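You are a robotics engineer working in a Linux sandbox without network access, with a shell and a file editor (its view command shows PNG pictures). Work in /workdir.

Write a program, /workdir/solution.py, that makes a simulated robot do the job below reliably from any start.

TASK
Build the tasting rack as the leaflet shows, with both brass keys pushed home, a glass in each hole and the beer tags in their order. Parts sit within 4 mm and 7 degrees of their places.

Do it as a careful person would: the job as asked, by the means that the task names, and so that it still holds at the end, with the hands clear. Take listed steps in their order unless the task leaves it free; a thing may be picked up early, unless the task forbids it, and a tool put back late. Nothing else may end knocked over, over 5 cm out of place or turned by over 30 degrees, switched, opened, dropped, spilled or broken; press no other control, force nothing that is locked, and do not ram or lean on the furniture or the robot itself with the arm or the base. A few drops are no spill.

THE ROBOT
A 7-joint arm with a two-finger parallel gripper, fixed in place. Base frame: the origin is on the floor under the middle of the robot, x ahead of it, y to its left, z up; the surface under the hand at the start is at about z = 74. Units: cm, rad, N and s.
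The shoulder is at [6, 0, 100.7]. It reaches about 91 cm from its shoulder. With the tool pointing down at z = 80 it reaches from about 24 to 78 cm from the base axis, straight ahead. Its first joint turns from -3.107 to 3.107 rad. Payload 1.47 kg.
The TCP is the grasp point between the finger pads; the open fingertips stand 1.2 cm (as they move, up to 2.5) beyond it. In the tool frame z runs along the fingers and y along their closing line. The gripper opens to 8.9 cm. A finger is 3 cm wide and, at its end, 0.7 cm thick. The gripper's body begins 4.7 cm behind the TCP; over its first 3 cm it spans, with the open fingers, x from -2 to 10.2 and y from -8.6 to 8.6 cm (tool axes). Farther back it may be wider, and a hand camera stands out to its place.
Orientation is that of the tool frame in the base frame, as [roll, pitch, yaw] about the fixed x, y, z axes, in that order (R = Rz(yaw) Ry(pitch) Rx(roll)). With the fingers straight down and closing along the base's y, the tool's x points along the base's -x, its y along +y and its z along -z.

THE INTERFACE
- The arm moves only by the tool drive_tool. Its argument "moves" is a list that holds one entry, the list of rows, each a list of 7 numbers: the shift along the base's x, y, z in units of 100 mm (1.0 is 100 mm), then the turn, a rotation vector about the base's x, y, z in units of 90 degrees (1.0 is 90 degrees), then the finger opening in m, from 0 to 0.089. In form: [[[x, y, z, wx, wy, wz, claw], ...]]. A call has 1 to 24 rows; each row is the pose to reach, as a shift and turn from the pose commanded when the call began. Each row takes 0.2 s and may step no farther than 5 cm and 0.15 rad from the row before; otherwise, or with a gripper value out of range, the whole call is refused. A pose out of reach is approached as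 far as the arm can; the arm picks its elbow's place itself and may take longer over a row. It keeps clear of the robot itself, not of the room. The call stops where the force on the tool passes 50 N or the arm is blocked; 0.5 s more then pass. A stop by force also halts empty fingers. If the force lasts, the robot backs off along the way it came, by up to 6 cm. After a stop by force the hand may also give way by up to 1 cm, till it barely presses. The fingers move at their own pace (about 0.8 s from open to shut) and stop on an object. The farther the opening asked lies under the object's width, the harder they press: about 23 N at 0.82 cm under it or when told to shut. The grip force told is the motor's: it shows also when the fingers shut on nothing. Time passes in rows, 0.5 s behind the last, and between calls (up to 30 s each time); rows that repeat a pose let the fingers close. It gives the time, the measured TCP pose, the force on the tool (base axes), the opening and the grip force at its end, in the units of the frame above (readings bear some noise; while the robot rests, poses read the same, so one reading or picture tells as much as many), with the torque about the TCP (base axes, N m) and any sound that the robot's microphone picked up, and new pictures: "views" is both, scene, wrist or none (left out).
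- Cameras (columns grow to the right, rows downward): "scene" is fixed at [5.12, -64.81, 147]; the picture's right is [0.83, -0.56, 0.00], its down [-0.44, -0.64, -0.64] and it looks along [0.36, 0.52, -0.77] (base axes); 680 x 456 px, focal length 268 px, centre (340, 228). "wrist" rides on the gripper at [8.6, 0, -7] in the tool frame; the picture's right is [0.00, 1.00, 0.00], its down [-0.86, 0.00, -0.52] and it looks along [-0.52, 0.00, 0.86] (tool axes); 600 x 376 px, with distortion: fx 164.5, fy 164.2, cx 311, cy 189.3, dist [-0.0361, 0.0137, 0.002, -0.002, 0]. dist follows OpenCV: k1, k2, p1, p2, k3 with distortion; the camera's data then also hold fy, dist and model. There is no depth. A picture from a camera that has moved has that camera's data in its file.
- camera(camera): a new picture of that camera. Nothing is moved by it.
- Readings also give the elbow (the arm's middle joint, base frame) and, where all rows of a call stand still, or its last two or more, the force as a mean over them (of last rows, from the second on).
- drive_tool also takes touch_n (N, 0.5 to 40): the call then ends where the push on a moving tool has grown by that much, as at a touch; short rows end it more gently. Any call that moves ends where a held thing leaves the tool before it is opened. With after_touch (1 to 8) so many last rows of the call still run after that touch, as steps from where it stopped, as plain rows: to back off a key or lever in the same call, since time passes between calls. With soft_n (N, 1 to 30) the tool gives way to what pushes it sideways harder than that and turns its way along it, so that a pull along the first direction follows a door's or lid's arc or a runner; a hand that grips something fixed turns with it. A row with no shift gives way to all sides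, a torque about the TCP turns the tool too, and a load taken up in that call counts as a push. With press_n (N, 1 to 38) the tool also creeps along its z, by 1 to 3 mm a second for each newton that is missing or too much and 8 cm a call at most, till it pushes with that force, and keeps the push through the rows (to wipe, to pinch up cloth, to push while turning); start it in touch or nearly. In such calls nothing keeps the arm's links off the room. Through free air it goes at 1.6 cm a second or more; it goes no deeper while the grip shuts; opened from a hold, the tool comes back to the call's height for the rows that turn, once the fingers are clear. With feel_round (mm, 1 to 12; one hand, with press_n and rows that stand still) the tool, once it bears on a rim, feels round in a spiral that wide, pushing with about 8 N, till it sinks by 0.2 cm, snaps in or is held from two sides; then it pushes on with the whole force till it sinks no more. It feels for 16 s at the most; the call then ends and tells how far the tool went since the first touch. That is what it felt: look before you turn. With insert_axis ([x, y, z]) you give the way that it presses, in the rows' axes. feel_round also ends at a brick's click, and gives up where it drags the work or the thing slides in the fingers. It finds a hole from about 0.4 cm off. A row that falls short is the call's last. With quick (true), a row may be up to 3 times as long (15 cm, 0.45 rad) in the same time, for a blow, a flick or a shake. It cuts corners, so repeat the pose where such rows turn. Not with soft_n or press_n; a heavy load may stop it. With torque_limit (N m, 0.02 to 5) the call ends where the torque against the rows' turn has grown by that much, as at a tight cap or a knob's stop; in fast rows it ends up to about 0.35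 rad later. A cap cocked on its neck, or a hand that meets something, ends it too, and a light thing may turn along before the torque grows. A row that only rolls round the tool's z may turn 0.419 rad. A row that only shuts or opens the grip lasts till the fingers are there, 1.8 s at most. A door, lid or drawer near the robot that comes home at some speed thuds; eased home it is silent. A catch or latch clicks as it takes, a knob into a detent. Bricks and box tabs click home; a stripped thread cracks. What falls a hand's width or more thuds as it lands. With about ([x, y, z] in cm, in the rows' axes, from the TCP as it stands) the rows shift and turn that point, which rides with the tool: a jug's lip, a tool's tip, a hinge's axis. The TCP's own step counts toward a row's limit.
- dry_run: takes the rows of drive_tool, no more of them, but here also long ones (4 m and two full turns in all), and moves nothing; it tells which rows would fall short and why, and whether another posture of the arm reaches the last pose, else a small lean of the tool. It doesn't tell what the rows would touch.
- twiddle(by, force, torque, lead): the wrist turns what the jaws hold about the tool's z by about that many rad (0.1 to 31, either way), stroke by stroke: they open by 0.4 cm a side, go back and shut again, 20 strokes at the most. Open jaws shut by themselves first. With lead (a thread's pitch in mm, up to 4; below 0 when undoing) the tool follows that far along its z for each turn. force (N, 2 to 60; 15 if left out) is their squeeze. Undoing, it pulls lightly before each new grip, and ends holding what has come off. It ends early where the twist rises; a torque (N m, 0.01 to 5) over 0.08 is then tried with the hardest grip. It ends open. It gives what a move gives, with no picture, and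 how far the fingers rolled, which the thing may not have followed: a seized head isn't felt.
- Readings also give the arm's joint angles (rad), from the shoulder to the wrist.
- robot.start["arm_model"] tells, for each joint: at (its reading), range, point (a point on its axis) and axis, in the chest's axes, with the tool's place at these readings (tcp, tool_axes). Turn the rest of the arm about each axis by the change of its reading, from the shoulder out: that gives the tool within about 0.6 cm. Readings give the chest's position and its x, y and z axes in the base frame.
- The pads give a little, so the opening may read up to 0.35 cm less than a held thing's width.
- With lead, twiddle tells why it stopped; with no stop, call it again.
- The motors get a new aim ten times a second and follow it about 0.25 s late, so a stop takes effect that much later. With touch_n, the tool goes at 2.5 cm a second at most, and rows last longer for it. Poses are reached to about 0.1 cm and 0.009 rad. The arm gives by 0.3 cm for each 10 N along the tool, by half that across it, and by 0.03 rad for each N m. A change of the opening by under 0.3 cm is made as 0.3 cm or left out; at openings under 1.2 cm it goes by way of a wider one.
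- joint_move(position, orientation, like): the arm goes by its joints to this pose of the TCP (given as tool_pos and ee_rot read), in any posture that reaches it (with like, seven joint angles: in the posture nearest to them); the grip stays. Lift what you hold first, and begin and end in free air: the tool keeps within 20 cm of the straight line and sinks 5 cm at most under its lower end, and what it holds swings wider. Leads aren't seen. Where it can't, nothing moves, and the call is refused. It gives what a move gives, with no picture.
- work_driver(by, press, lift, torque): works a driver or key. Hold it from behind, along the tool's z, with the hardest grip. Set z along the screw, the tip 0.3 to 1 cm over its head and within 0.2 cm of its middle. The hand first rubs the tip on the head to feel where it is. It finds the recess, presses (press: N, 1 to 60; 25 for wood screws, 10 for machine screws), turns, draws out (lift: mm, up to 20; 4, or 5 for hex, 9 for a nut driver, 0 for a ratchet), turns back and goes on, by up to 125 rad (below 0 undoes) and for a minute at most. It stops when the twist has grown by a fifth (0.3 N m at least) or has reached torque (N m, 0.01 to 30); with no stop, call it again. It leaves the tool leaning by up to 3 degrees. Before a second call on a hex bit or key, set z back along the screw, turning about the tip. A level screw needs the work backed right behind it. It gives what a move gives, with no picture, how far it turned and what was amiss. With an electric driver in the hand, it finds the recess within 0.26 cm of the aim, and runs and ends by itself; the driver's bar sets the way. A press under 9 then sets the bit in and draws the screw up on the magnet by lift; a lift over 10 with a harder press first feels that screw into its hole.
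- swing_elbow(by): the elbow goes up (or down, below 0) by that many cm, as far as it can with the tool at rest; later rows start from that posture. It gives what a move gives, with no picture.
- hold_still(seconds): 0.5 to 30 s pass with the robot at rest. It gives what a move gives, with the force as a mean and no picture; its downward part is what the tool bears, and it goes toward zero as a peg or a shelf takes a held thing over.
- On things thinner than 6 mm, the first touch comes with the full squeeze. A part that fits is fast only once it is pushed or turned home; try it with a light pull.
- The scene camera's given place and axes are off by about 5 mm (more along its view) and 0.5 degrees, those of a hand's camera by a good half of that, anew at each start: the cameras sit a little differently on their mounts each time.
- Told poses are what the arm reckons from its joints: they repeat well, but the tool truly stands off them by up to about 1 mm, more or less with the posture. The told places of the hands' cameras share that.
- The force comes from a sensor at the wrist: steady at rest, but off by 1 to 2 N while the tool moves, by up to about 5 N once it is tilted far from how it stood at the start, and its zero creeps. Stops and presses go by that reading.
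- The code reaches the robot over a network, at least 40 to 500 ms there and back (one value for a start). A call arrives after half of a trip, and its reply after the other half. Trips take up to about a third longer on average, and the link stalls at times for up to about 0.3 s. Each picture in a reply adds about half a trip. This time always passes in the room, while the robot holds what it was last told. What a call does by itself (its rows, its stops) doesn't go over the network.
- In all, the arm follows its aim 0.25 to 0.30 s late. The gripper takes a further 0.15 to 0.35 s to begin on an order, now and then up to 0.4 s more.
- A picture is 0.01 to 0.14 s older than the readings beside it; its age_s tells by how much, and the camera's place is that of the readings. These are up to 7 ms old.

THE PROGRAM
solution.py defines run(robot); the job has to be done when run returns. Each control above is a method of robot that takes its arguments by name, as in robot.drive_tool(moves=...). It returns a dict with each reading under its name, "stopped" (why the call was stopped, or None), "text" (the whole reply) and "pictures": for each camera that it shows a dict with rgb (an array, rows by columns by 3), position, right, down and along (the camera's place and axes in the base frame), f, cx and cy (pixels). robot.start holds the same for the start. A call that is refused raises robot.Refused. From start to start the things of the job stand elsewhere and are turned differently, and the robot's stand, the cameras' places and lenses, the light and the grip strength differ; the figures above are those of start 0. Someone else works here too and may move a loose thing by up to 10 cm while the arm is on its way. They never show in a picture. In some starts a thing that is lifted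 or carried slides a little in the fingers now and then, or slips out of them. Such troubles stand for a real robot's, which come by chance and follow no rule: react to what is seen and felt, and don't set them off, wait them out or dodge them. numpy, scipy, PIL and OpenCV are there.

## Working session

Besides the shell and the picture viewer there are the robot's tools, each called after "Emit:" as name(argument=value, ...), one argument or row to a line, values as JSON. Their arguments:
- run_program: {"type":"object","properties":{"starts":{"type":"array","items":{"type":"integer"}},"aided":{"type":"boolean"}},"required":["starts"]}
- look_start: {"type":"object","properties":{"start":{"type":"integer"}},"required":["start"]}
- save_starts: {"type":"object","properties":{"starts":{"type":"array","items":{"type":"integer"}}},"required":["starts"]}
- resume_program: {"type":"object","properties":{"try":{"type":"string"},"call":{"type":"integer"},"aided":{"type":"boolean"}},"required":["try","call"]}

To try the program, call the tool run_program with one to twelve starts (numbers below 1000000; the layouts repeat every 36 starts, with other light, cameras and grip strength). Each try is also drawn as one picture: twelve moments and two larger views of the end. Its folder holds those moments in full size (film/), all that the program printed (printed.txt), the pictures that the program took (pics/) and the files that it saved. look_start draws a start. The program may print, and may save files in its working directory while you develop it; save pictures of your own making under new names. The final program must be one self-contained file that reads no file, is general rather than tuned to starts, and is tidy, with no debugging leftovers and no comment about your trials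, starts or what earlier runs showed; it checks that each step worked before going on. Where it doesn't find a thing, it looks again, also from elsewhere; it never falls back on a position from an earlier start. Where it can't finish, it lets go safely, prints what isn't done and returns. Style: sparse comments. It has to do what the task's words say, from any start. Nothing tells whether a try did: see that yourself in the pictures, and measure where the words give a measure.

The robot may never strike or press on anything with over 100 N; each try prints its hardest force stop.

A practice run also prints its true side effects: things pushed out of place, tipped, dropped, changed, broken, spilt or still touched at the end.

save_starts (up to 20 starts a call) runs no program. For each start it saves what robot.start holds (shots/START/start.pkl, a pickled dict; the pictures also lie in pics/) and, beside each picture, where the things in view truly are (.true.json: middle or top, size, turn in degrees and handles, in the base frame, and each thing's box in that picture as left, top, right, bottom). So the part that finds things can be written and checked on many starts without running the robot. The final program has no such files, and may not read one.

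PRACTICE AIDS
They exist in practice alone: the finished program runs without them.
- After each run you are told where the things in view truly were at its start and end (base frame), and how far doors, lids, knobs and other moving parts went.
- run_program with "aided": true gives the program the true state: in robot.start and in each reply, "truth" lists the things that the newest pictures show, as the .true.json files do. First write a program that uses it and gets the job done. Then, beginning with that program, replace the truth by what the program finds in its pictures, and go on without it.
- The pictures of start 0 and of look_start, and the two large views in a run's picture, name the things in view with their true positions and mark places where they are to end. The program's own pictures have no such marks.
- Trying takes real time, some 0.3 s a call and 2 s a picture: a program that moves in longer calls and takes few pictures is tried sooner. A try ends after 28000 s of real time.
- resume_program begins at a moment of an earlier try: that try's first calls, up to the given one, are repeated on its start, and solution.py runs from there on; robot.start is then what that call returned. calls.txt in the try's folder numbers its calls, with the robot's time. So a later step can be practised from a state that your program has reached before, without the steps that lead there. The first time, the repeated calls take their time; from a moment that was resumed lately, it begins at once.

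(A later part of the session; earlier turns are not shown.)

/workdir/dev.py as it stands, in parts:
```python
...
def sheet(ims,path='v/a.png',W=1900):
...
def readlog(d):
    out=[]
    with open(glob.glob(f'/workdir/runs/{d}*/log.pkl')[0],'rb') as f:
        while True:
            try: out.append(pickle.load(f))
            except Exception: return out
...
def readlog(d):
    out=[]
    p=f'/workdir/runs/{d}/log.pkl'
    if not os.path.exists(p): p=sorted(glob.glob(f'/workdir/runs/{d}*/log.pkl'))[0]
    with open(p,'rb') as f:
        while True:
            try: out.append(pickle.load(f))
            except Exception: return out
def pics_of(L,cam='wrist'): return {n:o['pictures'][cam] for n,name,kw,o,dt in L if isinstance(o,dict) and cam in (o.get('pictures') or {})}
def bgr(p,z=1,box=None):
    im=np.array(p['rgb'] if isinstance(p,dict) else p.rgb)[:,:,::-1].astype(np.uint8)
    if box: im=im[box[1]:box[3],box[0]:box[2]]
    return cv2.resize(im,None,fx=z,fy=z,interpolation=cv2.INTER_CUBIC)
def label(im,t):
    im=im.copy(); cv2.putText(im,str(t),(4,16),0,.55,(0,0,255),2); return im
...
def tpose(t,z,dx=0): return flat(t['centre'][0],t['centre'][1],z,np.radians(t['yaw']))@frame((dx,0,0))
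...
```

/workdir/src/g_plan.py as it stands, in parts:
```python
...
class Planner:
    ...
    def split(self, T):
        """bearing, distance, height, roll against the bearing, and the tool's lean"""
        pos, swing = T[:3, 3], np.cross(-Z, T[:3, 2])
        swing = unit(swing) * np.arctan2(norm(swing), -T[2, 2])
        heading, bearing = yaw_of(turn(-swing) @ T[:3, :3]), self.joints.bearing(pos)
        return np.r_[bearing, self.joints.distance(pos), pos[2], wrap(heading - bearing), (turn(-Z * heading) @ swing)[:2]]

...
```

Emit:
run_program(
  starts=[1,4,5,9,13,15,18,23],
  aided=true,
)

```text
start 1: the program ran to its end; ended at 542 s after 248 calls; force stops 0; side effects: none; picture: runs/011_start1/film.png
truly, at the start (base frame, cm): flight paddle middle [62.9, -8.5, 75.1], turned -85.0 degrees; rack leg middle [54.4, 32.3, 78.9], turned -105.0 degrees; brass key middle [49.9, -47.2, 74.9], turned 15.0 degrees; rack leg middle [64.0, 29.8, 78.9], turned -105.0 degrees; brass key middle [40.6, -39.3, 74.9], turned -6.0 degrees; glass deck middle [49.4, -4.9, 74.6], turned -89.0 degrees; flight glass middle [48.0, -30.2, 78.8], turned -52.0 degrees; pilsner tag middle [61.4, 23.2, 76.6], turned -105.0 degrees; flight glass middle [58.4, -42.8, 78.8], turned 36.0 degrees; wheat tag middle [49.3, 26.5, 76.6], turned -105.0 degrees; flight glass middle [49.7, -38.9, 78.8], turned 26.0 degrees; pale ale tag middle [65.5, 22.1, 76.6], turned -105.0 degrees; flight glass middle [79.5, -32.8, 78.8], turned 54.0 degrees; amber tag middle [53.3, 25.4, 76.6], turned -105.0 degrees; flight glass middle [42.9, -51.0, 78.8], turned 73.0 degrees; stout tag middle [57.4, 24.3, 76.6], turned -105.0 degrees
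truly, at the end (base frame, cm): flight paddle middle [62.9, -8.5, 75.1], turned -85.0 degrees; rack leg middle [66.3, -22.4, 79.4], turned -84.0 degrees; brass key middle [66.4, -22.6, 82.0], turned -84.0 degrees; rack leg middle [63.0, 12.3, 79.4], turned -85.0 degrees; brass key middle [63.0, 12.7, 82.0], turned 95.0 degrees; glass deck middle [64.7, -5.1, 80.5], turned 96.0 degrees; flight glass middle [48.0, -30.2, 78.8], turned -52.0 degrees; pilsner tag middle [57.1, 6.6, 77.0], turned -85.0 degrees; flight glass middle [64.1, 1.0, 80.9], turned 12.0 degrees; wheat tag middle [57.7, 0.5, 77.0], turned -84.0 degrees; flight glass middle [49.7, -38.9, 78.8], turned 26.0 degrees; pale ale tag middle [58.3, -5.7, 77.0], turned -84.0 degrees; flight glass middle [63.5, 7.3, 80.9], turned 150.0 degrees; amber tag middle [58.8, -11.9, 77.0], turned -84.0 degrees; flight glass middle [64.7, -5.2, 80.9], turned 64.0 degrees; stout tag middle [59.4, -18.0, 77.0], turned -84.0 degrees
Not done: not found: a glass or key

start 4: the program ran to its end; ended at 482 s after 239 calls; force stops 0; side effects: none; picture: runs/011_start4/film.png
truly, at the start (base frame, cm): flight paddle middle [56.3, 34.6, 75.1], turned -41.0 degrees; rack leg middle [25.5, 58.4, 78.9], turned -41.0 degrees; brass key middle [43.4, 16.4, 74.9], turned -111.0 degrees; rack leg middle [32.0, 66.0, 78.9], turned -41.0 degrees; brass key middle [55.4, 1.1, 74.9], turned 7.0 degrees; glass deck middle [43.4, 26.0, 74.6], turned -45.0 degrees; flight glass middle [70.0, -2.4, 78.8], turned 118.0 degrees; pilsner tag middle [36.8, 60.8, 76.6], turned -41.0 degrees; flight glass middle [86.5, -0.3, 78.8], turned 80.0 degrees; wheat tag middle [28.5, 51.2, 76.6], turned -41.0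 degrees; flight glass middle [65.8, 4.9, 78.8], turned 132.0 degrees; pale ale tag middle [39.5, 64.0, 76.6], turned -41.0 degrees; flight glass middle [86.4, 21.3, 78.8], turned 79.0 degrees; amber tag middle [31.3, 54.4, 76.6], turned -41.0 degrees; flight glass middle [75.5, 11.2, 78.8], turned 78.0 degrees; stout tag middle [34.0, 57.6, 76.6], turned -41.0 degrees
truly, at the end (base frame, cm): flight paddle middle [56.3, 34.6, 75.0], turned -41.0 degrees; rack leg middle [68.2, 26.8, 79.4], turned -41.0 degrees; brass key middle [68.4, 26.7, 82.0], turned -41.0 degrees; rack leg middle [42.1, 49.8, 79.4], turned -41.0 degrees; brass key middle [41.9, 50.0, 82.0], turned 139.0 degrees; glass deck middle [55.2, 38.3, 80.5], turned 138.0 degrees; flight glass middle [59.8, 34.2, 80.9], turned 106.0 degrees; pilsner tag middle [41.7, 41.8, 77.0], turned -41.0 degrees; flight glass middle [50.5, 42.5, 80.9], turned 53.0 degrees; wheat tag middle [46.3, 37.7, 77.0], turned -42.0 degrees; flight glass middle [64.4, 30.2, 80.9], turned 106.0 degrees; pale ale tag middle [51.0, 33.6, 77.0], turned -41.0 degrees; flight glass middle [45.8, 46.6, 80.9], turned 68.0 degrees; amber tag middle [55.6, 29.5, 77.0], turned -41.0 degrees; flight glass middle [55.2, 38.3, 80.9], turned 37.0 degrees; stout tag middle [60.3, 25.3, 77.0], turned -41.0 degrees

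start 5: the program ran to its end; ended at 529 s after 252 calls; force stops 0; side effects: none; picture: runs/011_start5/film.png
truly, at the start (base frame, cm): flight paddle middle [44.7, 38.6, 75.1], turned -44.0 degrees; rack leg middle [10.0, 68.6, 78.9], turned -41.0 degrees; brass key middle [59.3, 43.0, 74.9], turned 123.0 degrees; rack leg middle [16.6, 76.1, 78.9], turned -41.0 degrees; brass key middle [60.0, 5.2, 74.9], turned -36.0 degrees; glass deck middle [27.6, 35.7, 74.6], turned -40.0 degrees; flight glass middle [52.1, 10.5, 78.8], turned -63.0 degrees; pilsner tag middle [21.3, 70.9, 76.6], turned -41.0 degrees; flight glass middle [75.1, 32.4, 78.8], turned -80.0 degrees; wheat tag middle [13.0, 61.4, 76.6], turned -41.0 degrees; flight glass middle [64.5, 10.9, 78.8], turned 129.0 degrees; pale ale tag middle [24.1, 74.0, 76.6], turned -41.0 degrees; flight glass middle [44.7, 5.0, 78.8], turned 0.0 degrees; amber tag middle [15.8, 64.6, 76.6], turned -41.0 degrees; flight glass middle [68.2, 22.2, 78.8], turned 82.0 degrees; stout tag middle [18.6, 67.7, 76.6], turned -41.0 degrees
truly, at the end (base frame, cm): flight paddle middle [44.7, 38.6, 75.0], turned -44.0 degrees; rack leg middle [56.2, 30.2, 79.4], turned -44.0 degrees; brass key middle [56.4, 30.0, 82.0], turned -44.0 degrees; rack leg middle [31.3, 54.4, 79.4], turned -44.0 degrees; brass key middle [31.1, 54.7, 82.0], turned 136.0 degrees; glass deck middle [43.8, 42.3, 80.5], turned 136.0 degrees; flight glass middle [48.2, 38.0, 80.9], turned -107.0 degrees; pilsner tag middle [30.4, 46.4, 77.0], turned -44.0 degrees; flight glass middle [34.9, 51.0, 80.9], turned -4.0 degrees; wheat tag middle [34.8, 42.1, 77.0], turned -45.0 degrees; flight glass middle [43.7,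 42.3, 80.9], turned -125.0 degrees; pale ale tag middle [39.2, 37.8, 77.0], turned -44.0 degrees; flight glass middle [52.6, 33.7, 80.9], turned -29.0 degrees; amber tag middle [43.7, 33.4, 77.0], turned -44.0 degrees; flight glass middle [39.3, 46.6, 80.9], turned -172.0 degrees; stout tag middle [48.2, 29.1, 77.0], turned -44.0 degrees

start 9: the program ran to its end; ended at 572 s after 253 calls; force stops 0; side effects: none; picture: runs/011_start9/film.png
truly, at the start (base frame, cm): flight paddle middle [50.8, 35.9, 75.1], turned -43.0 degrees; rack leg middle [15.5, 60.4, 78.9], turned -43.0 degrees; brass key middle [39.8, 30.4, 74.9], turned -175.0 degrees; rack leg middle [22.4, 67.7, 78.9], turned -43.0 degrees; brass key middle [68.7, 32.4, 74.9], turned 126.0 degrees; glass deck middle [21.8, 32.6, 74.6], turned -37.0 degrees; flight glass middle [57.1, -2.7, 78.8], turned -45.0 degrees; pilsner tag middle [26.9, 62.3, 76.6], turned -43.0 degrees; flight glass middle [73.6, 12.1, 78.8], turned -92.0 degrees; wheat tag middle [18.3, 53.1, 76.6], turned -43.0 degrees; flight glass middle [73.5, -7.3, 78.8], turned 45.0 degrees; pale ale tag middle [29.8, 65.4, 76.6], turned -43.0 degrees; flight glass middle [58.8, 7.0, 78.8], turned 121.0 degrees; amber tag middle [21.1, 56.2, 76.6], turned -43.0 degrees; flight glass middle [66.4, 1.5, 78.8], turned 126.0 degrees; stout tag middle [24.0, 59.3, 76.6], turned -43.0 degrees
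truly, at the end (base frame, cm): flight paddle middle [50.8, 35.9, 75.0], turned -43.0 degrees; rack leg middle [62.5, 27.8, 79.4], turned -43.0 degrees; brass key middle [36.9, 51.7, 82.0], turned 137.0 degrees; rack leg middle [37.0, 51.5, 79.4], turned -43.0 degrees; brass key middle [62.7, 27.6, 82.0], turned -43.0 degrees; glass deck middle [49.8, 39.6, 80.5], turned 137.0 degrees; flight glass middle [59.0, 31.1, 80.9], turned -73.0 degrees; pilsner tag middle [36.3, 43.4, 77.0], turned -43.0 degrees; flight glass middle [40.8, 47.9, 80.9], turned 0.0 degrees; wheat tag middle [40.8, 39.1, 77.0], turned -43.0 degrees; flight glass middle [45.3, 43.8, 80.9], turned 167.0 degrees; pale ale tag middle [45.4, 34.9, 77.0], turned -43.0 degrees; flight glass middle [54.3, 35.4, 80.9], turned 78.0 degrees; amber tag middle [49.9, 30.7, 77.0], turned -43.0 degrees; flight glass middle [49.9, 39.6, 80.9], turned 98.0 degrees; stout tag middle [54.5, 26.5, 77.0], turned -43.0 degrees

start 13: the program ran to its end; ended at 119 s after 44 calls; force stops 0; side effects: flight leg0 is still touched; picture: runs/011_start13/film.png
truly, at the start (base frame, cm): flight paddle middle [45.9, -18.6, 75.1], turned -90.0 degrees; rack leg middle [40.1, 22.4, 78.9], turned -71.0 degrees; brass key middle [25.9, -31.2, 74.9], turned 165.0 degrees; rack leg middle [49.5, 25.6, 78.9], turned -71.0 degrees; brass key middle [56.8, -45.8, 74.9], turned 124.0 degrees; glass deck middle [33.6, -12.8, 74.6], turned -90.0 degrees; flight glass middle [49.5, -64.2, 78.8], turned 26.0 degrees; pilsner tag middle [51.1, 18.7, 76.6], turned -71.0 degrees; flight glass middle [33.6, -39.6, 78.8], turned -130.0 degrees; wheat tag middle [39.1, 14.6, 76.6], turned -71.0 degrees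; flight glass middle [31.4, -50.8, 78.8], turned -117.0 degrees; pale ale tag middle [55.0, 20.1, 76.6], turned -71.0 degrees; flight glass middle [46.6, -49.2, 78.8], turned -1.0 degrees; amber tag middle [43.1, 16.0, 76.6], turned -71.0 degrees; flight glass middle [73.6, -45.3, 78.8], turned -149.0 degrees; stout tag middle [47.1, 17.4, 76.6], turned -71.0 degrees
truly, at the end (base frame, cm): flight paddle middle [45.8, -18.6, 75.1], turned -90.0 degrees; rack leg middle [47.7, -32.8, 81.4], turned -90.0 degrees; brass key middle [25.9, -31.2, 74.9], turned 165.0 degrees; rack leg middle [47.9, 2.1, 79.4], turned -90.0 degrees; brass key middle [56.8, -45.8, 74.9], turned 124.0 degrees; glass deck middle [33.6, -12.8, 74.6], turned -90.0 degrees; flight glass middle [49.5, -64.2, 78.8], turned 26.0 degrees; pilsner tag middle [51.1, 18.7, 76.6], turned -71.0 degrees; flight glass middle [33.6, -39.6, 78.8], turned -130.0 degrees; wheat tag middle [39.1, 14.6, 76.6], turned -71.0 degrees; flight glass middle [31.4, -50.8, 78.8], turned -117.0 degrees; pale ale tag middle [55.0, 20.1, 76.6], turned -71.0 degrees; flight glass middle [46.6, -49.2, 78.8], turned -1.0 degrees; amber tag middle [43.1, 16.0, 76.6], turned -71.0 degrees; stout tag middle [47.1, 17.4, 76.6], turned -71.0 degrees; leaflet middle [70.2, -12.9, 87.3], turned -94.0 degrees
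Not done: still holding

start 15: the program ran to its end; ended at 225 s after 105 calls; force stops 0; side effects: flight key0 is still touched; picture: runs/011_start15/film.png
truly, at the start (base frame, cm): flight paddle middle [53.7, 38.1, 75.1], turned -46.0 degrees; rack leg middle [14.1, 51.0, 78.9], turned -39.0 degrees; brass key middle [81.6, 29.7, 74.9], turned -19.0 degrees; rack leg middle [20.4, 58.7, 78.9], turned -39.0 degrees; brass key middle [63.7, 4.1, 74.9], turned 140.0 degrees; glass deck middle [43.9, 27.0, 74.6], turned -50.0 degrees; flight glass middle [69.7, 8.1, 78.8], turned -154.0 degrees; pilsner tag middle [25.4, 53.7, 76.6], turned -39.0 degrees; flight glass middle [79.1, -2.3, 78.8], turned 15.0 degrees; wheat tag middle [17.4, 43.9, 76.6], turned -39.0 degrees; flight glass middle [42.3, 13.0, 78.8], turned 93.0 degrees; pale ale tag middle [28.0, 56.9, 76.6], turned -39.0 degrees; flight glass middle [76.3, 13.2, 78.8], turned 140.0 degrees; amber tag middle [20.1, 47.2, 76.6], turned -39.0 degrees; flight glass middle [78.5, 35.9, 78.8], turned -52.0 degrees; stout tag middle [22.7, 50.4, 76.6], turned -39.0 degrees
truly, at the end (base frame, cm): flight paddle middle [53.7, 38.1, 75.1], turned -46.0 degrees; rack leg middle [65.0, 29.5, 79.4], turned -46.0 degrees; brass key middle [60.8, 10.9, 86.5], turned -57.0 degrees; rack leg middle [40.6, 54.3, 79.4], turned -46.0 degrees; brass key middle [40.5, 54.5, 82.0], turned 134.0 degrees; glass deck middle [52.9, 41.9, 80.5], turned 135.0 degrees; flight glass middle [69.7, 8.1, 78.8], turned -154.0 degrees; pilsner tag middle [25.4, 53.7, 76.6], turned -39.0 degrees; flight glass middle [79.1, -2.3, 78.8], turned 15.0 degrees; wheat tag middle [17.4, 43.9, 76.6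], turned -39.0 degrees; flight glass middle [42.3, 13.0, 78.8], turned 93.0 degrees; pale ale tag middle [28.0, 56.9, 76.6], turned -39.0 degrees; flight glass middle [76.3, 13.2, 78.8], turned 140.0 degrees; amber tag middle [20.1, 47.2, 76.6], turned -39.0 degrees; flight glass middle [78.5, 35.9, 78.8], turned -52.0 degrees; stout tag middle [22.7, 50.4, 76.6], turned -39.0 degrees
Not done: still holding

start 18: the program ran to its end; ended at 551 s after 271 calls; force stops 0; side effects: none; picture: runs/011_start18/film.png
truly, at the start (base frame, cm): flight paddle middle [47.8, 39.8, 75.1], turned 128.0 degrees; rack leg middle [11.1, 62.0, 78.9], turned -48.0 degrees; brass key middle [69.3, 20.6, 74.9], turned -73.0 degrees; rack leg middle [18.5, 68.7, 78.9], turned -48.0 degrees; brass key middle [88.2, 16.5, 74.9], turned -161.0 degrees; glass deck middle [31.2, 31.9, 74.6], turned 127.0 degrees; flight glass middle [76.7, 24.9, 78.8], turned -35.0 degrees; pilsner tag middle [22.6, 63.0, 76.6], turned -48.0 degrees; flight glass middle [83.3, 20.5, 78.8], turned -123.0 degrees; wheat tag middle [13.3, 54.5, 76.6], turned -48.0 degrees; flight glass middle [73.1, 14.2, 78.8], turned 56.0 degrees; pale ale tag middle [25.7, 65.8, 76.6], turned -48.0 degrees; flight glass middle [58.1, 6.6, 78.8], turned -119.0 degrees; amber tag middle [16.4, 57.4, 76.6], turned -48.0 degrees; flight glass middle [65.5, 0.2, 78.8], turned -21.0 degrees; stout tag middle [19.5, 60.2, 76.6], turned -48.0 degrees
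truly, at the end (base frame, cm): flight paddle middle [47.8, 39.8, 75.0], turned 128.0 degrees; rack leg middle [37.5, 49.6, 79.4], turned 129.0 degrees; brass key middle [59.4, 22.1, 82.0], turned -52.0 degrees; rack leg middle [59.1, 22.4, 79.4], turned 128.0 degrees; brass key middle [37.3, 49.9, 82.0], turned 129.0 degrees; glass deck middle [48.3, 36.0, 80.5], turned 129.0 degrees; flight glass middle [55.9, 26.3, 80.9], turned -71.0 degrees; pilsner tag middle [60.9, 30.3, 77.0], turned 128.0 degrees; flight glass middle [40.6, 45.6, 80.9], turned -10.0 degrees; wheat tag middle [57.2, 35.1, 77.0], turned 128.0 degrees; flight glass middle [52.1, 31.2, 80.9], turned 4.0 degrees; pale ale tag middle [53.3, 40.0, 77.0], turned 128.0 degrees; flight glass middle [44.4, 40.9, 80.9], turned -6.0 degrees; amber tag middle [49.5, 44.8, 77.0], turned 129.0 degrees; flight glass middle [48.2, 35.9, 80.9], turned 92.0 degrees; stout tag middle [45.6, 49.7, 77.0], turned 128.0 degrees

start 23: the program ran to its end; ended at 143 s after 56 calls; force stops 0; side effects: flight deck is still touched; picture: runs/011_start23/film.png
truly, at the start (base frame, cm): flight paddle middle [53.9, -14.1, 75.1], turned -89.0 degrees; rack leg middle [43.4, 30.4, 78.9], turned -105.0 degrees; brass key middle [51.3, -61.7, 74.9], turned 16.0 degrees; rack leg middle [53.0, 27.9, 78.9], turned -105.0 degrees; brass key middle [31.4, -51.1, 74.9], turned -121.0 degrees; glass deck middle [37.6, -9.9, 74.6], turned -85.0 degrees; flight glass middle [52.9, -51.7, 78.8], turned -4.0 degrees; pilsner tag middle [50.5, 21.3, 76.6], turned -105.0 degrees; flight glass middle [40.5, -47.4, 78.8], turned -75.0 degrees; wheat tag middle [38.3, 24.5, 76.6], turned -105.0 degrees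; flight glass middle [32.8, -38.2, 78.8], turned -154.0 degrees; pale ale tag middle [54.6, 20.3, 76.6], turned -105.0 degrees; flight glass middle [50.7, -42.3, 78.8], turned -17.0 degrees; amber tag middle [42.4, 23.4, 76.6], turned -105.0 degrees; flight glass middle [73.4, -42.1, 78.8], turned 136.0 degrees; stout tag middle [46.4, 22.4, 76.6], turned -105.0 degrees
truly, at the end (base frame, cm): flight paddle middle [53.9, -14.1, 75.1], turned -89.0 degrees; rack leg middle [56.1, -28.1, 79.4], turned -89.0 degrees; brass key middle [51.3, -61.7, 74.9], turned 16.0 degrees; rack leg middle [55.6, 6.6, 79.4], turned -89.0 degrees; brass key middle [31.4, -51.1, 74.9], turned -121.0 degrees; glass deck middle [55.8, -10.8, 85.2], turned 91.0 degrees; flight glass middle [52.9, -51.7, 78.8], turned -4.0 degrees; pilsner tag middle [50.5, 21.3, 76.6], turned -105.0 degrees; flight glass middle [40.5, -47.4, 78.8], turned -75.0 degrees; wheat tag middle [38.3, 24.5, 76.6], turned -105.0 degrees; flight glass middle [32.8, -38.2, 78.8], turned -154.0 degrees; pale ale tag middle [54.6, 20.3, 76.6], turned -105.0 degrees; flight glass middle [50.7, -42.3, 78.8], turned -17.0 degrees; amber tag middle [42.4, 23.4, 76.6], turned -105.0 degrees; flight glass middle [73.4, -42.1, 78.8], turned 136.0 degrees; stout tag middle [46.4, 22.4, 76.6], turned -105.0 degrees
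Not done: still holding
```

```bash
cd /workdir; cat v/t12.txt | grep -E "NOWAY|TROUBLE"; for s in 1 4 5 9 13 15 18 23; do echo "== $s"; grep -E -B4 "TROUBLE|feel" runs/011_start$s/notes.txt | grep -v -E "travel|chest|^--" | sed 's/np.float..//g' | cut -c1-150 | tail -22; tail -3 runs/011_start$s/notes.txt | cut -c1-150; done
```

```text
== 1
45 fit deck [ 0.009 -0.008  0.    -0.     0.    -0.001] 1.0 233
48 grip 5.99 [-0.3 -0.3  0.8]
49 lift 5.99 [ 0.1 -0.1 -1.7] None
50 TROUBLE the deck slipped out of the fingers stopped in row 4: the held thing left the tool; the commanded pose is now the measured one
129 inhand pilsner tag [-0.04   0.026  0.    -0.001 -0.008  0.001] 0.987 152
129 fit paddle [-0.035 -0.017 -0.032 -0.    -0.    -0.001] 0.981 313
131 left [0.075 0.016 1.056] [-0.1 -0.3  0.6] stopped in row 5: the force on
132 feel [-0.215 -0.074 -0.154] [0.1 0.6 0.8] on: [0.0, -0.0, 100.69]
226 left [ 0.037 -0.058 -0.007] [-0.4 -0.3  0.1] stopped in row 24: the force o
229 fit paddle [-0.005  0.005 -0.001  0.     0.    -0.   ] 0.846 356
229 rim [((0.77520084), array([-0.56,  5.92,  0.  ]))]
229 confirm glass False ((0.0), (0.0))
229 TROUBLE the glass does not sit in its place None
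248 fit block [-0.008  0.008 -0.     0.     0.     0.   ] 0.988 570
248 loose [0.861 0.839 0.269 0.26 ] []
248 GAVE UP not found: a glass or key
== 4
57 confirm deck True ((0.028699495973724815), (0.00509813811193341))
57 pick key [55.35   1.209 74.   ] 0.784 [ 0.027 50.317 77.104  0.122  0.    -0.3  ]
59 fit key [ 0.031  0.035 -0.    -0.     0.     0.002] 0.046 5
59 TROUBLE the key is no longer where it was None
237 rim [(np.float32(0.79099387), array([-0.  ,  0.08,  0.  ]))]
237 confirm glass True (np.float64(0.0799999999998704), np.float64(0.0))
238 travel 14 [  0.658  52.284 102.      0.     -0.     -0.3  ] None
== 5
39 inhand leg [-0.036  0.003 -0.001 -0.002 -0.     0.001] 0.915 86
39 fit paddle [-0.023  0.005 -0.045 -0.    -0.    -0.001] 0.959 302
41 left [0.049 0.03  0.818] [-0.2  0.1 -0.4] stopped in row 6: the force on
42 feel [-0.061 -0.01  -0.032] [0.  0.1 0.4] : [-0.0, -0.01, 100.69]
250 rim [(np.float32(0.6917104), array([0.08, 0.08, 0.  ]))]
250 confirm glass True (np.float64(0.11313708498966432), np.float64(0.0))
251 travel 15 [  0.846  46.685 102.      0.     -0.     -0.3  ] None
== 9
88 confirm key True ((0.08730483577593182), (0.0029782292609251823))
88 pick key [43.  8. 74.] 1.413 [ 0.186 37.649 76.846 -1.757  0.     0.   ]
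90 fit key [ 0.068  0.075  0.    -0.    -0.     0.071] 0.495 50
90 TROUBLE the key is no longer where it was None
251 rim [(np.float32(0.7359439), array([ 0.16, -0.  ,  0.  ]))]
251 confirm glass True (np.float64(0.1599999999998687), np.float64(0.0))
252 travel 14 [  0.734  49.152 102.      0.      0.     -0.3  ] None
== 13
25 inhand leg [-0.009  0.002  0.003  0.    -0.001 -0.   ] 0.928 90
25 fit paddle [-0.043 -0.025  0.015 -0.     0.    -0.001] 0.977 294
27 left [-0.002  0.023  0.805] [-1.1  0.   1.4] stopped in row 6: the force on
28 feel [-0.072  0.223 -0.065] [-8.1 -4.6 10.2] l's z of: [2.967, -3.142]
41 inhand leg [0.014 0.004 0.01  0.    0.001 0.   ] 0.98 96
41 fit paddle [ 0.015 -0.074 -0.037 -0.    -0.    -0.004] 0.994 317
43 left [ 0.116 -0.023  0.254] [ 0.  -0.2  0.5] stopped in row 8: the force on
44 TROUBLE the leg does not go in None
43 left [ 0.116 -0.023  0.254] [ 0.  -0.2  0.5] stopped in row 8: the force on
44 TROUBLE the leg does not go in None
44 GAVE UP still holding
== 15
100 fit key [-0.031 -0.031  0.     0.    -0.    -0.087] 0.634 64
103 grip 1.39 [0.6 0.5 0.3]
104 lift 1.39 [ 0.2  0.6 -0.5] None
105 TROUBLE the arm was stopped on its way None
105 travel 14 [ 0.406 67.173 85.411 -1.203 -0.    -0.   ] None
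105 TROUBLE the arm was stopped on its way None
105 GAVE UP still holding
== 18
269 rim [(np.float32(0.7192947), array([ 0.08, -0.16,  0.  ]))]
269 confirm glass True (np.float64(0.17888543820003658), np.float64(0.0))
270 travel 15 [  0.702  49.501 102.      0.      0.     -0.3  ] None
== 23
53 inhand deck [-0.045  0.039 -0.027 -0.001 -0.004 -0.001] 0.843 113
53 fit paddle [ 0.007 -0.08   0.001 -0.    -0.     0.001] 0.953 41
55 left [ 0.012 -0.02   0.487] [0.  0.1 0.3] stopped in row 17: the force o
56 TROUBLE the deck does not go in None
55 left [ 0.012 -0.02   0.487] [0.  0.1 0.3] stopped in row 17: the force o
56 TROUBLE the deck does not go in None
56 GAVE UP still holding
```

```bash
cd /workdir
cat > show.py <<'EOF'
exec(open('dev.py').read())
def show(run,a,b,names=(),text=False):
    L=readlog(run); P=None; last={}
    for n,name,kw,o,dt in L:
        if not isinstance(o,dict): continue
        for t in o.get('truth',[]):
            if t['name']=='flight paddle': P=tpose(t,76.1,-3.3)
        s=[]
        for t in o.get('truth',[]):
            if any(x in t['name'] for x in names):
                k=(t['name'],tuple(t['centre']),t['yaw'],t['tilt'])
                if k not in last: s.append('%s %s y%.0f t%.0f'%(t['name'].split()[-1],t['centre'],t['yaw'],t['tilt'])); last[k]=1
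        if a<=n<=b:
            opt={k:v for k,v in kw.items() if k not in('moves','like','position','orientation','camera')}
            print(n,name[:5],len(kw['moves'][0]) if 'moves' in kw else '',opt or '','t%.0f'%o['time_s'],o['tool_pos'],o['ee_rot'],'F',o['wrist_force'],'w',o['gripper_width'],(o['stopped'] or '')[:90],s or '',o.get('sound') or '')
            if text: print('    ',o['joint angles'],o['text'].split('\n')[-1][:300])
if __name__=='__main__': show(sys.argv[1],int(sys.argv[2]),int(sys.argv[3]),sys.argv[4].split(',') if len(sys.argv)>4 else (),len(sys.argv)>5)
EOF
python3 show.py 011_start1 47 51 deck t; echo; python3 show.py 011_start13 24 44 leg,paddle; echo;  python3 show.py 011_start15 103 105 key t; echo; python3 show.py 011_start23 50 56 deck,leg; echo; python3 show.py 011_start4 56 60 key;  python3 show.py 011_start9 18 30 key
```

```text
47 drive 8 {'touch_n': 6} t105 [49.4, -4.94, 76.28] [-3.14, -0.004, 1.588] F [-0.1, 0.0, -0.1] w 7.99   
     [-0.564, 0.307, 0.428, 2.365, -0.255, 0.511, -1.518] chest axes: [[1.0, 0.0, 0.0], [0.0, 1.0, 0.0], [0.0, 0.0, 1.0]]
48 drive 1  t107 [49.41, -4.94, 76.32] [3.141, -0.002, 1.591] F [-0.3, -0.3, 0.8] w 5.99   
     [-0.564, 0.305, 0.429, 2.365, -0.255, 0.513, -1.522] chest axes: [[1.0, 0.0, 0.0], [0.0, 1.0, 0.0], [0.0, 0.0, 1.0]]
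49 drive 4  t109 [49.48, -4.91, 78.38] [-3.14, -0.002, 1.591] F [0.1, -0.1, -1.7] w 5.99  ['deck [49.5, -4.9, 76.7] y-89 t0'] 
     [-0.583, 0.25, 0.459, 2.361, -0.201, 0.565, -1.559] chest axes: [[1.0, 0.0, 0.0], [0.0, 1.0, 0.0], [0.0, 0.0, 1.0]]
50 drive 24  t111 [41.76, -4.08, 87.51] [3.138, 0.0, 1.594] F [0.1, 0.1, -0.2] w 2.67 stopped in row 4: the held thing left the tool; the commanded pose is now the measured one ['deck [46.3, -4.5, 74.6] y-88 t0'] 
     [-0.599, -0.264, 0.483, 2.571, 0.169, 0.808, -1.84] stopped in row 4: the held thing left the tool; the commanded pose is now the measured one
51 drive 4  t113 [41.67, -4.09, 92.02] [3.136, 0.0, 1.594] F [-0.1, -0.2, -0.4] w 0.0   
     [-0.578, -0.353, 0.443, 2.505, 0.183, 0.962, -1.857] chest axes: [[1.0, 0.0, 0.0], [0.0, 1.0, 0.0], [0.0, 0.0, 1.0]]

24 drive 14  t65 [48.03, 2.05, 85.52] [-3.138, 0.0, -0.004] F [0.0, -0.1, 0.1] w 1.2  ['leg [48.1, 2.0, 81.9] y-90 t0'] 

103 drive 1  t221 [55.5, 2.04, 76.86] [3.134, 0.002, -1.141] F [0.6, 0.5, 0.3] w 1.39  ['key [55.2, 2.9, 75.0] y-65 t0'] 
     [-0.325, 0.937, 0.661, 1.419, 2.517, -1.007, -1.524] chest axes: [[1.0, 0.0, 0.0], [0.0, 1.0, 0.0], [0.0, 0.0, 1.0]]
104 drive 4  t222 [55.48, 2.11, 78.92] [3.134, 0.003, -1.141] F [0.2, 0.6, -0.5] w 1.39  ['key [55.1, 2.9, 77.0] y-65 t0'] 
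     [-0.337, 0.908, 0.682, 1.415, 2.531, -1.044, -1.531] chest axes: [[1.0, 0.0, 0.0], [0.0, 1.0, 0.0], [0.0, 0.0, 1.0]]
105 drive 15  t225 [61.25, 10.19, 88.41] [3.142, 0.002, -1.007] F [0.3, 0.4, 0.2] w 1.39  ['key [60.8, 11.0, 86.5] y-57 t0'] 
     [0.051, 1.229, 0.801, 0.463, 2.4, -1.58, -1.758] chest axes: [[1.0, 0.0, 0.0], [0.0, 1.0, 0.0], [0.0, 0.0, 1.0]]

50 drive 4  t124 [37.46, -9.93, 78.33] [-3.14, -0.004, -1.494] F [-0.4, 0.5, -1.4] w 6.0  ['deck [37.5, -9.9, 76.6] y-85 t0'] 
51 drive 24  t130 [47.75, -10.78, 90.5] [-3.138, 0.0, 1.175] F [-0.3, 0.4, -1.3] w 6.0  ['deck [47.8, -10.8, 88.8] y67 t0'] 
52 drive 6  t132 [49.27, -10.84, 87.5] [-3.136, 0.0, 1.578] F [-0.5, 0.3, -1.3] w 6.0  ['deck [49.3, -10.8, 85.8] y91 t0'] 

56 drive 3  t116 [54.99, 38.37, 86.63] [-3.138, 0.003, -0.724] F [-0.3, 0.2, 0.2] w 7.24   
18 drive 24  t55 [60.29, 34.7, 91.0] [-3.14, 0.005, -0.597] F [0.0, -0.2, 0.0] w 3.88   
19 drive 16  t59 [68.12, 33.39, 82.0] [3.142, -0.002, -2.079] F [0.1, -0.1, 0.0] w 3.88   Traceback (most recent call last):
  File "/workdir/show.py", line 17, in <module>
    if __name__=='__main__': show(sys.argv[1],int(sys.argv[2]),int(sys.argv[3]),sys.argv[4].split(',') if len(sys.argv)>4 else (),len(sys.argv)>5)
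                             ~~~~^^^^^^^^^^^^^^^^^^^^^^^^^^^^^^^^^^^^^^^^^^^^^^^^^^^^^^^^^^^^^^^^^^^^^^^^^^^^^^^^^^^^^^^^^^^^^^^^^^^^^^^^^^^^^^^^^
  File "/workdir/show.py", line 15, in show
    print(n,name[:5],len(kw['moves'][0]) if 'moves' in kw else '',opt or '','t%.0f'%o['time_s'],o['tool_pos'],o['ee_rot'],'F',o['wrist_force'],'w',o['gripper_width'],(o['stopped'] or '')[:90],s or '',o.get('sound') or '')
                                                                                    ~^^^^^^^^^^
KeyError: 'time_s'
Traceback (most recent call last):
  File "/workdir/show.py", line 17, in <module>
    if __name__=='__main__': show(sys.argv[1],int(sys.argv[2]),int(sys.argv[3]),sys.argv[4].split(',') if len(sys.argv)>4 else (),len(sys.argv)>5)
                             ~~~~^^^^^^^^^^^^^^^^^^^^^^^^^^^^^^^^^^^^^^^^^^^^^^^^^^^^^^^^^^^^^^^^^^^^^^^^^^^^^^^^^^^^^^^^^^^^^^^^^^^^^^^^^^^^^^^^^
  File "/workdir/show.py", line 15, in show
    print(n,name[:5],len(kw['moves'][0]) if 'moves' in kw else '',opt or '','t%.0f'%o['time_s'],o['tool_pos'],o['ee_rot'],'F',o['wrist_force'],'w',o['gripper_width'],(o['stopped'] or '')[:90],s or '',o.get('sound') or '')
                                                                                    ~^^^^^^^^^^
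KeyError: 'time_s'
Traceback (most recent call last):
  File "/workdir/show.py", line 17, in <module>
    if __name__=='__main__': show(sys.argv[1],int(sys.argv[2]),int(sys.argv[3]),sys.argv[4].split(',') if len(sys.argv)>4 else (),len(sys.argv)>5)
                             ~~~~^^^^^^^^^^^^^^^^^^^^^^^^^^^^^^^^^^^^^^^^^^^^^^^^^^^^^^^^^^^^^^^^^^^^^^^^^^^^^^^^^^^^^^^^^^^^^^^^^^^^^^^^^^^^^^^^^
  File "/workdir/show.py", line 15, in show
    print(n,name[:5],len(kw['moves'][0]) if 'moves' in kw else '',opt or '','t%.0f'%o['time_s'],o['tool_pos'],o['ee_rot'],'F',o['wrist_force'],'w',o['gripper_width'],(o['stopped'] or '')[:90],s or '',o.get('sound') or '')
                                                                                    ~^^^^^^^^^^
KeyError: 'time_s'
Traceback (most recent call last):
  File "/workdir/show.py", line 17, in <module>
    if __name__=='__main__': show(sys.argv[1],int(sys.argv[2]),int(sys.argv[3]),sys.argv[4].split(',') if len(sys.argv)>4 else (),len(sys.argv)>5)
                             ~~~~^^^^^^^^^^^^^^^^^^^^^^^^^^^^^^^^^^^^^^^^^^^^^^^^^^^^^^^^^^^^^^^^^^^^^^^^^^^^^^^^^^^^^^^^^^^^^^^^^^^^^^^^^^^^^^^^^
  File "/workdir/show.py", line 15, in show
    print(n,name[:5],len(kw['moves'][0]) if 'moves' in kw else '',opt or '','t%.0f'%o['time_s'],o['tool_pos'],o['ee_rot'],'F',o['wrist_force'],'w',o['gripper_width'],(o['stopped'] or '')[:90],s or '',o.get('sound') or '')
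                                                                                    ~^^^^^^^^^^
KeyError: 'time_s'
```

```bash
cd /workdir && sed -i "s/        if a<=n<=b:/        if a<=n<=b and name=='camera': print(n,'cam',s or '')\n        elif a<=n<=b:/" show.py; python3 show.py 011_start13 25 44 leg,paddle | cut -c1-330; echo;  python3 show.py 011_start23 53 56 deck,leg; echo; python3 show.py 011_start4 56 60 key;  python3 show.py 011_start9 20 30 key; python3 - <<'EOF'
exec(open('/workdir/dev.py').read())
for s in (1,4,5,9,13,15,18,23):
    L=readlog(f'011_start{s}')
    A=np.array([o['joint angles'] for n,name,kw,o,dt in L[1:] if 'joint angles' in o]); N=[n for n,name,kw,o,dt in L[1:] if 'joint angles' in o]
    print(s,'J3',A[:,2].min(),A[:,2].max(),'J5',A[:,4].min(),A[:,4].max(),'J6',A[:,5].min(),'J7',A[:,6].min(),A[:,6].max(),'first flip',[n for n,a in zip(N,A) if a[5]<0][:1],'elbow min z',min(o['elbow'][2] for n,name,kw,o,dt in L[1:] if 'elbow' in o))
EOF
```

```text
25 cam ['leg [48.1, 2.0, 82.0] y-90 t0']
26 drive 2  t67 [48.1, 2.08, 84.63] [3.138, -0.005, -0.012] F [-0.3, -0.3, -0.1] w 1.2  ['leg [48.2, 2.0, 81.1] y-90 t0'] 
27 drive 9 {'touch_n': 4} t69 [48.04, 2.09, 83.78] [3.138, -0.005, -0.012] F [-1.1, 0.0, 1.4] w 1.2 stopped in row 6: the force on the tool changed by as much as was asked; the commanded pos ['leg [48.1, 2.0, 80.2] y-90 t0'] 
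28 drive 4 {'press_n': 8, 'feel_round': 3} t88 [47.97, 2.29, 82.91] [3.136, 0.005, 0.001] F [-8.1, -4.6, 10.2] w 1.2  ['paddle [45.8, -18.6, 75.1] y-90 t0', 'leg [48.0, 2.2, 79.4] y-90 t1'] 
29 drive 2 {'touch_n': 4} t89 [47.97, 2.25, 82.92] [3.135, 0.007, 0.008] F [-0.7, -0.7, 1.1] w 1.2 stopped in row 2: the force on the tool changed by as much as was asked; the commanded pos ['leg [48.0, 2.1, 79.4] y-89 t1'] 
30 drive 1  t91 [48.01, 2.28, 82.86] [3.135, 0.007, 0.008] F [-0.1, -0.1, 0.2] w 2.44  ['leg [47.9, 2.1, 79.4] y-90 t0'] 
31 drive 3  t92 [48.03, 2.28, 87.42] [3.135, 0.005, 0.009] F [-0.2, -0.2, 0.3] w 2.44   
32 cam 
33 drive 11  t96 [39.94, 22.42, 86.95] [-3.141, 0.003, 0.332] F [-0.1, 0.0, 0.3] w 3.24   
34 cam 
35 drive 1  t98 [40.12, 22.39, 86.43] [-3.138, -0.005, 0.331] F [-0.1, -0.2, 0.3] w 3.24   
36 drive 8 {'touch_n': 6} t101 [40.12, 22.4, 82.47] [-3.138, -0.005, 0.331] F [0.0, -0.1, 0.4] w 3.24   
37 drive 1  t103 [40.12, 22.4, 82.48] [-3.138, -0.005, 0.331] F [0.0, -0.1, 0.3] w 1.2  ['leg [40.1, 22.3, 78.9] y-71 t0'] 
38 drive 4  t104 [40.07, 22.4, 84.48] [-3.138, -0.005, 0.331] F [-0.1, -0.2, -0.1] w 1.2  ['leg [40.0, 22.3, 80.9] y-71 t0'] 
39 drive 24  t111 [47.89, -32.64, 88.88] [-3.138, 0.0, -0.005] F [-0.1, -0.1, 0.5] w 1.2  ['leg [47.8, -32.7, 85.0] y-90 t0'] 
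40 drive 2  t112 [47.85, -32.67, 85.57] [-3.138, 0.0, -0.005] F [-0.2, -0.2, -0.2] w 1.2  ['leg [47.8, -32.7, 81.7] y-90 t0'] 
41 cam ['leg [47.7, -32.7, 81.6] y-90 t0']
42 drive 2  t114 [47.79, -32.76, 84.66] [-3.138, 0.0, -0.005] F [-0.2, -0.2, 0.0] w 1.2  ['leg [47.7, -32.8, 80.7] y-90 t0'] 
43 drive 9 {'touch_n': 4} t117 [47.86, -32.76, 83.27] [-3.138, -0.002, -0.005] F [0.0, -0.2, 0.5] w 1.2 stopped in row 8: the force on the tool changed by as much as was asked; the commanded pos ['leg [47.7, -32.8, 79.4] y-90 t0'] 
44 drive 5  t119 [47.83, -32.74, 85.33] [-3.138, 0.0, -0.005] F [0.0, -0.2, -0.1] w 1.2  ['leg [47.7, -32.8, 81.4] y-90 t0'] 

53 cam 
54 drive 5  t135 [55.81, -10.83, 86.54] [3.136, -0.002, 1.586] F [-0.5, 0.3, -1.0] w 6.0  ['deck [55.8, -10.8, 84.3] y91 t0'] 
55 drive 19 {'touch_n': 4} t140 [55.78, -10.84, 82.72] [3.138, -0.002, 1.585] F [0.0, 0.1, 0.3] w 6.0 stopped in row 17: the force on the tool changed by as much as was asked; the commanded po ['leg [55.6, 6.6, 79.4] y-89 t0', 'deck [55.8, -10.8, 80.5] y91 t0'] 
56 drive 10  t143 [55.78, -10.84, 87.47] [3.136, -0.002, 1.587] F [-0.3, 0.5, -1.3] w 6.0  ['deck [55.8, -10.8, 85.2] y91 t0'] 

56 drive 3  t116 [54.99, 38.37, 86.63] [-3.138, 0.003, -0.724] F [-0.3, 0.2, 0.2] w 7.24   
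57 cam 
58 drive 15  t120 [54.84, 1.18, 81.37] [3.14, -0.298, 0.147] F [-0.2, -0.2, 0.0] w 3.43  ['key [58.9, -3.3, 74.9] y-19 t0'] 
59 cam ['key [59.2, -3.7, 75.0] y-19 t0']
60 drive 4  t122 [53.56, 1.0, 85.67] [3.14, -0.3, 0.147] F [-0.4, -0.3, 0.1] w 3.43  ['key [61.3, -6.6, 74.9] y-21 t0'] 
20 cam 
21 drive 1  t61 [68.11, 33.29, 81.49] [-3.142, -0.002, -2.113] F [0.0, -0.2, 0.1] w 3.88   
22 drive 8 {'touch_n': 6} t63 [68.07, 33.29, 77.46] [-3.142, -0.002, -2.113] F [0.0, -0.2, 0.2] w 3.88   
23 drive 1  t65 [68.08, 33.3, 77.51] [-3.142, -0.002, -2.113] F [-0.2, -0.3, 0.3] w 1.39  ['key [69.0, 32.7, 75.0] y149 t0'] 
24 drive 4  t67 [68.1, 33.28, 79.5] [-3.142, 0.0, -2.113] F [0.0, -0.1, -0.5] w 1.39  ['key [69.0, 32.7, 77.0] y149 t0'] 
25 drive 24  t73 [43.01, 6.92, 82.47] [3.14, 0.006, 0.396] F [-0.3, 0.0, -0.3] w 1.39  ['key [42.5, 7.8, 79.9] y-67 t1'] 
26 drive 2  t74 [43.07, 6.95, 79.57] [3.14, 0.006, 0.396] F [-0.1, 0.2, 0.0] w 1.39  ['key [42.6, 7.9, 77.0] y-68 t1'] 
27 drive 13 {'touch_n': 3} t77 [43.1, 6.96, 77.54] [3.14, 0.006, 0.396] F [-0.3, -0.1, 0.7] w 1.39 stopped in row 12: the force on the tool changed by as much as was asked; the commanded po ['key [42.6, 7.9, 75.0] y-68 t1'] 
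28 drive 1  t79 [43.1, 6.96, 77.54] [3.14, 0.006, 0.396] F [0.0, -0.1, 0.2] w 3.2  ['key [42.6, 7.9, 74.9] y-67 t0'] 
29 drive 3  t81 [43.04, 6.94, 82.07] [3.14, 0.005, 0.396] F [0.1, -0.1, 0.1] w 3.2   
30 drive 24  t86 [22.49, 67.73, 90.05] [-3.14, 0.005, 0.815] F [0.3, -0.1, 0.4] w 3.2   
1 J3 -0.374 0.944 J5 -0.433 0.489 J6 0.262 J7 -2.515 2.175 first flip [] elbow min z 109.3
4 J3 -0.124 1.878 J5 -1.311 0.569 J6 0.236 J7 -1.791 2.189 first flip [] elbow min z 106.59
5 J3 -0.709 0.785 J5 -0.452 0.389 J6 0.213 J7 -1.854 2.901 first flip [] elbow min z 109.01
9 J3 -0.152 1.14 J5 -0.874 0.314 J6 0.415 J7 -1.74 2.562 first flip [] elbow min z 107.99
13 J3 -0.396 0.278 J5 -0.134 0.161 J6 0.641 J7 -1.826 1.859 first flip [] elbow min z 125.89
15 J3 -0.19 0.941 J5 -0.571 2.557 J6 -1.58 J7 -1.758 2.662 first flip [95] elbow min z 105.91
18 J3 -1.026 1.052 J5 -2.58 0.831 J6 0.026 J7 -2.527 2.78 first flip [] elbow min z 104.5
23 J3 -0.539 0.204 J5 -0.185 0.182 J6 0.375 J7 -1.929 1.899 first flip [] elbow min z 123.81
```

```bash
cd /workdir && cat > q1.py <<'EOF'
exec(open('dev.py').read())
L=readlog('011_start13'); p=pics_of(L)
ims=[label(bgr(p[n],3,(220,120,400,300)),n) for n in (25,41)]
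L=readlog('010_start0'); p=pics_of(L)
ims+=[label(bgr(p[n],3,(220,120,400,300)),n) for n in (172,)]
L=readlog('011_start4'); p=pics_of(L); print(list(p))
ims+=[label(bgr(p[n],3,(220,120,400,300)),n) for n in (178,192)]
L=readlog('011_start23'); p=pics_of(L)
ims+=[label(bgr(p[53],1.5,(130,16,490,376)),53)]
sheet(ims,W=1700)
EOF
python3 q1.py; grep -E "pick glass" runs/011_start4/notes.txt
```

```text
[0, 2, 4, 6, 8, 10, 13, 15, 17, 19, 25, 30, 32, 38, 43, 45, 52, 57, 59, 62, 64, 66, 68, 71, 78, 88, 90, 96, 106, 108, 114, 119, 121, 127, 132, 134, 140, 145, 147, 153, 158, 160, 166, 171, 173, 179, 184, 186, 193, 198, 200, 206, 211, 213, 219, 224, 226, 232, 237, 239]
171 pick glass [86.2 21.4 74. ] 1.12 [ 0.261 82.853 83.69   0.001 -0.    -0.6  ]
184 pick glass [86.4 -0.2 74. ] 1.527 [-0.003 80.28  83.708  0.003  0.    -0.45 ]
198 pick glass [75.4 11.2 74. ] 2.816 [ 0.16  70.276 83.731  0.102  0.     0.   ]
211 pick glass [69.8 -2.2 74. ] 2.874 [-0.035 63.818 83.731 -0.227  0.     0.   ]
224 pick glass [65.6  5.  74. ] 2.898 [ 0.084 59.788 83.731 -0.084  0.     0.   ]Traceback (most recent call last):
  File "/workdir/q1.py", line 7, in <module>
    ims+=[label(bgr(p[n],3,(220,120,400,300)),n) for n in (178,192)]
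                    ~^^^
KeyError: 178
```

```bash
cd /workdir && sed -i 's/(178,192)/(179,193)/' q1.py && python3 q1.py >/dev/null
```

```text
(no output)
```

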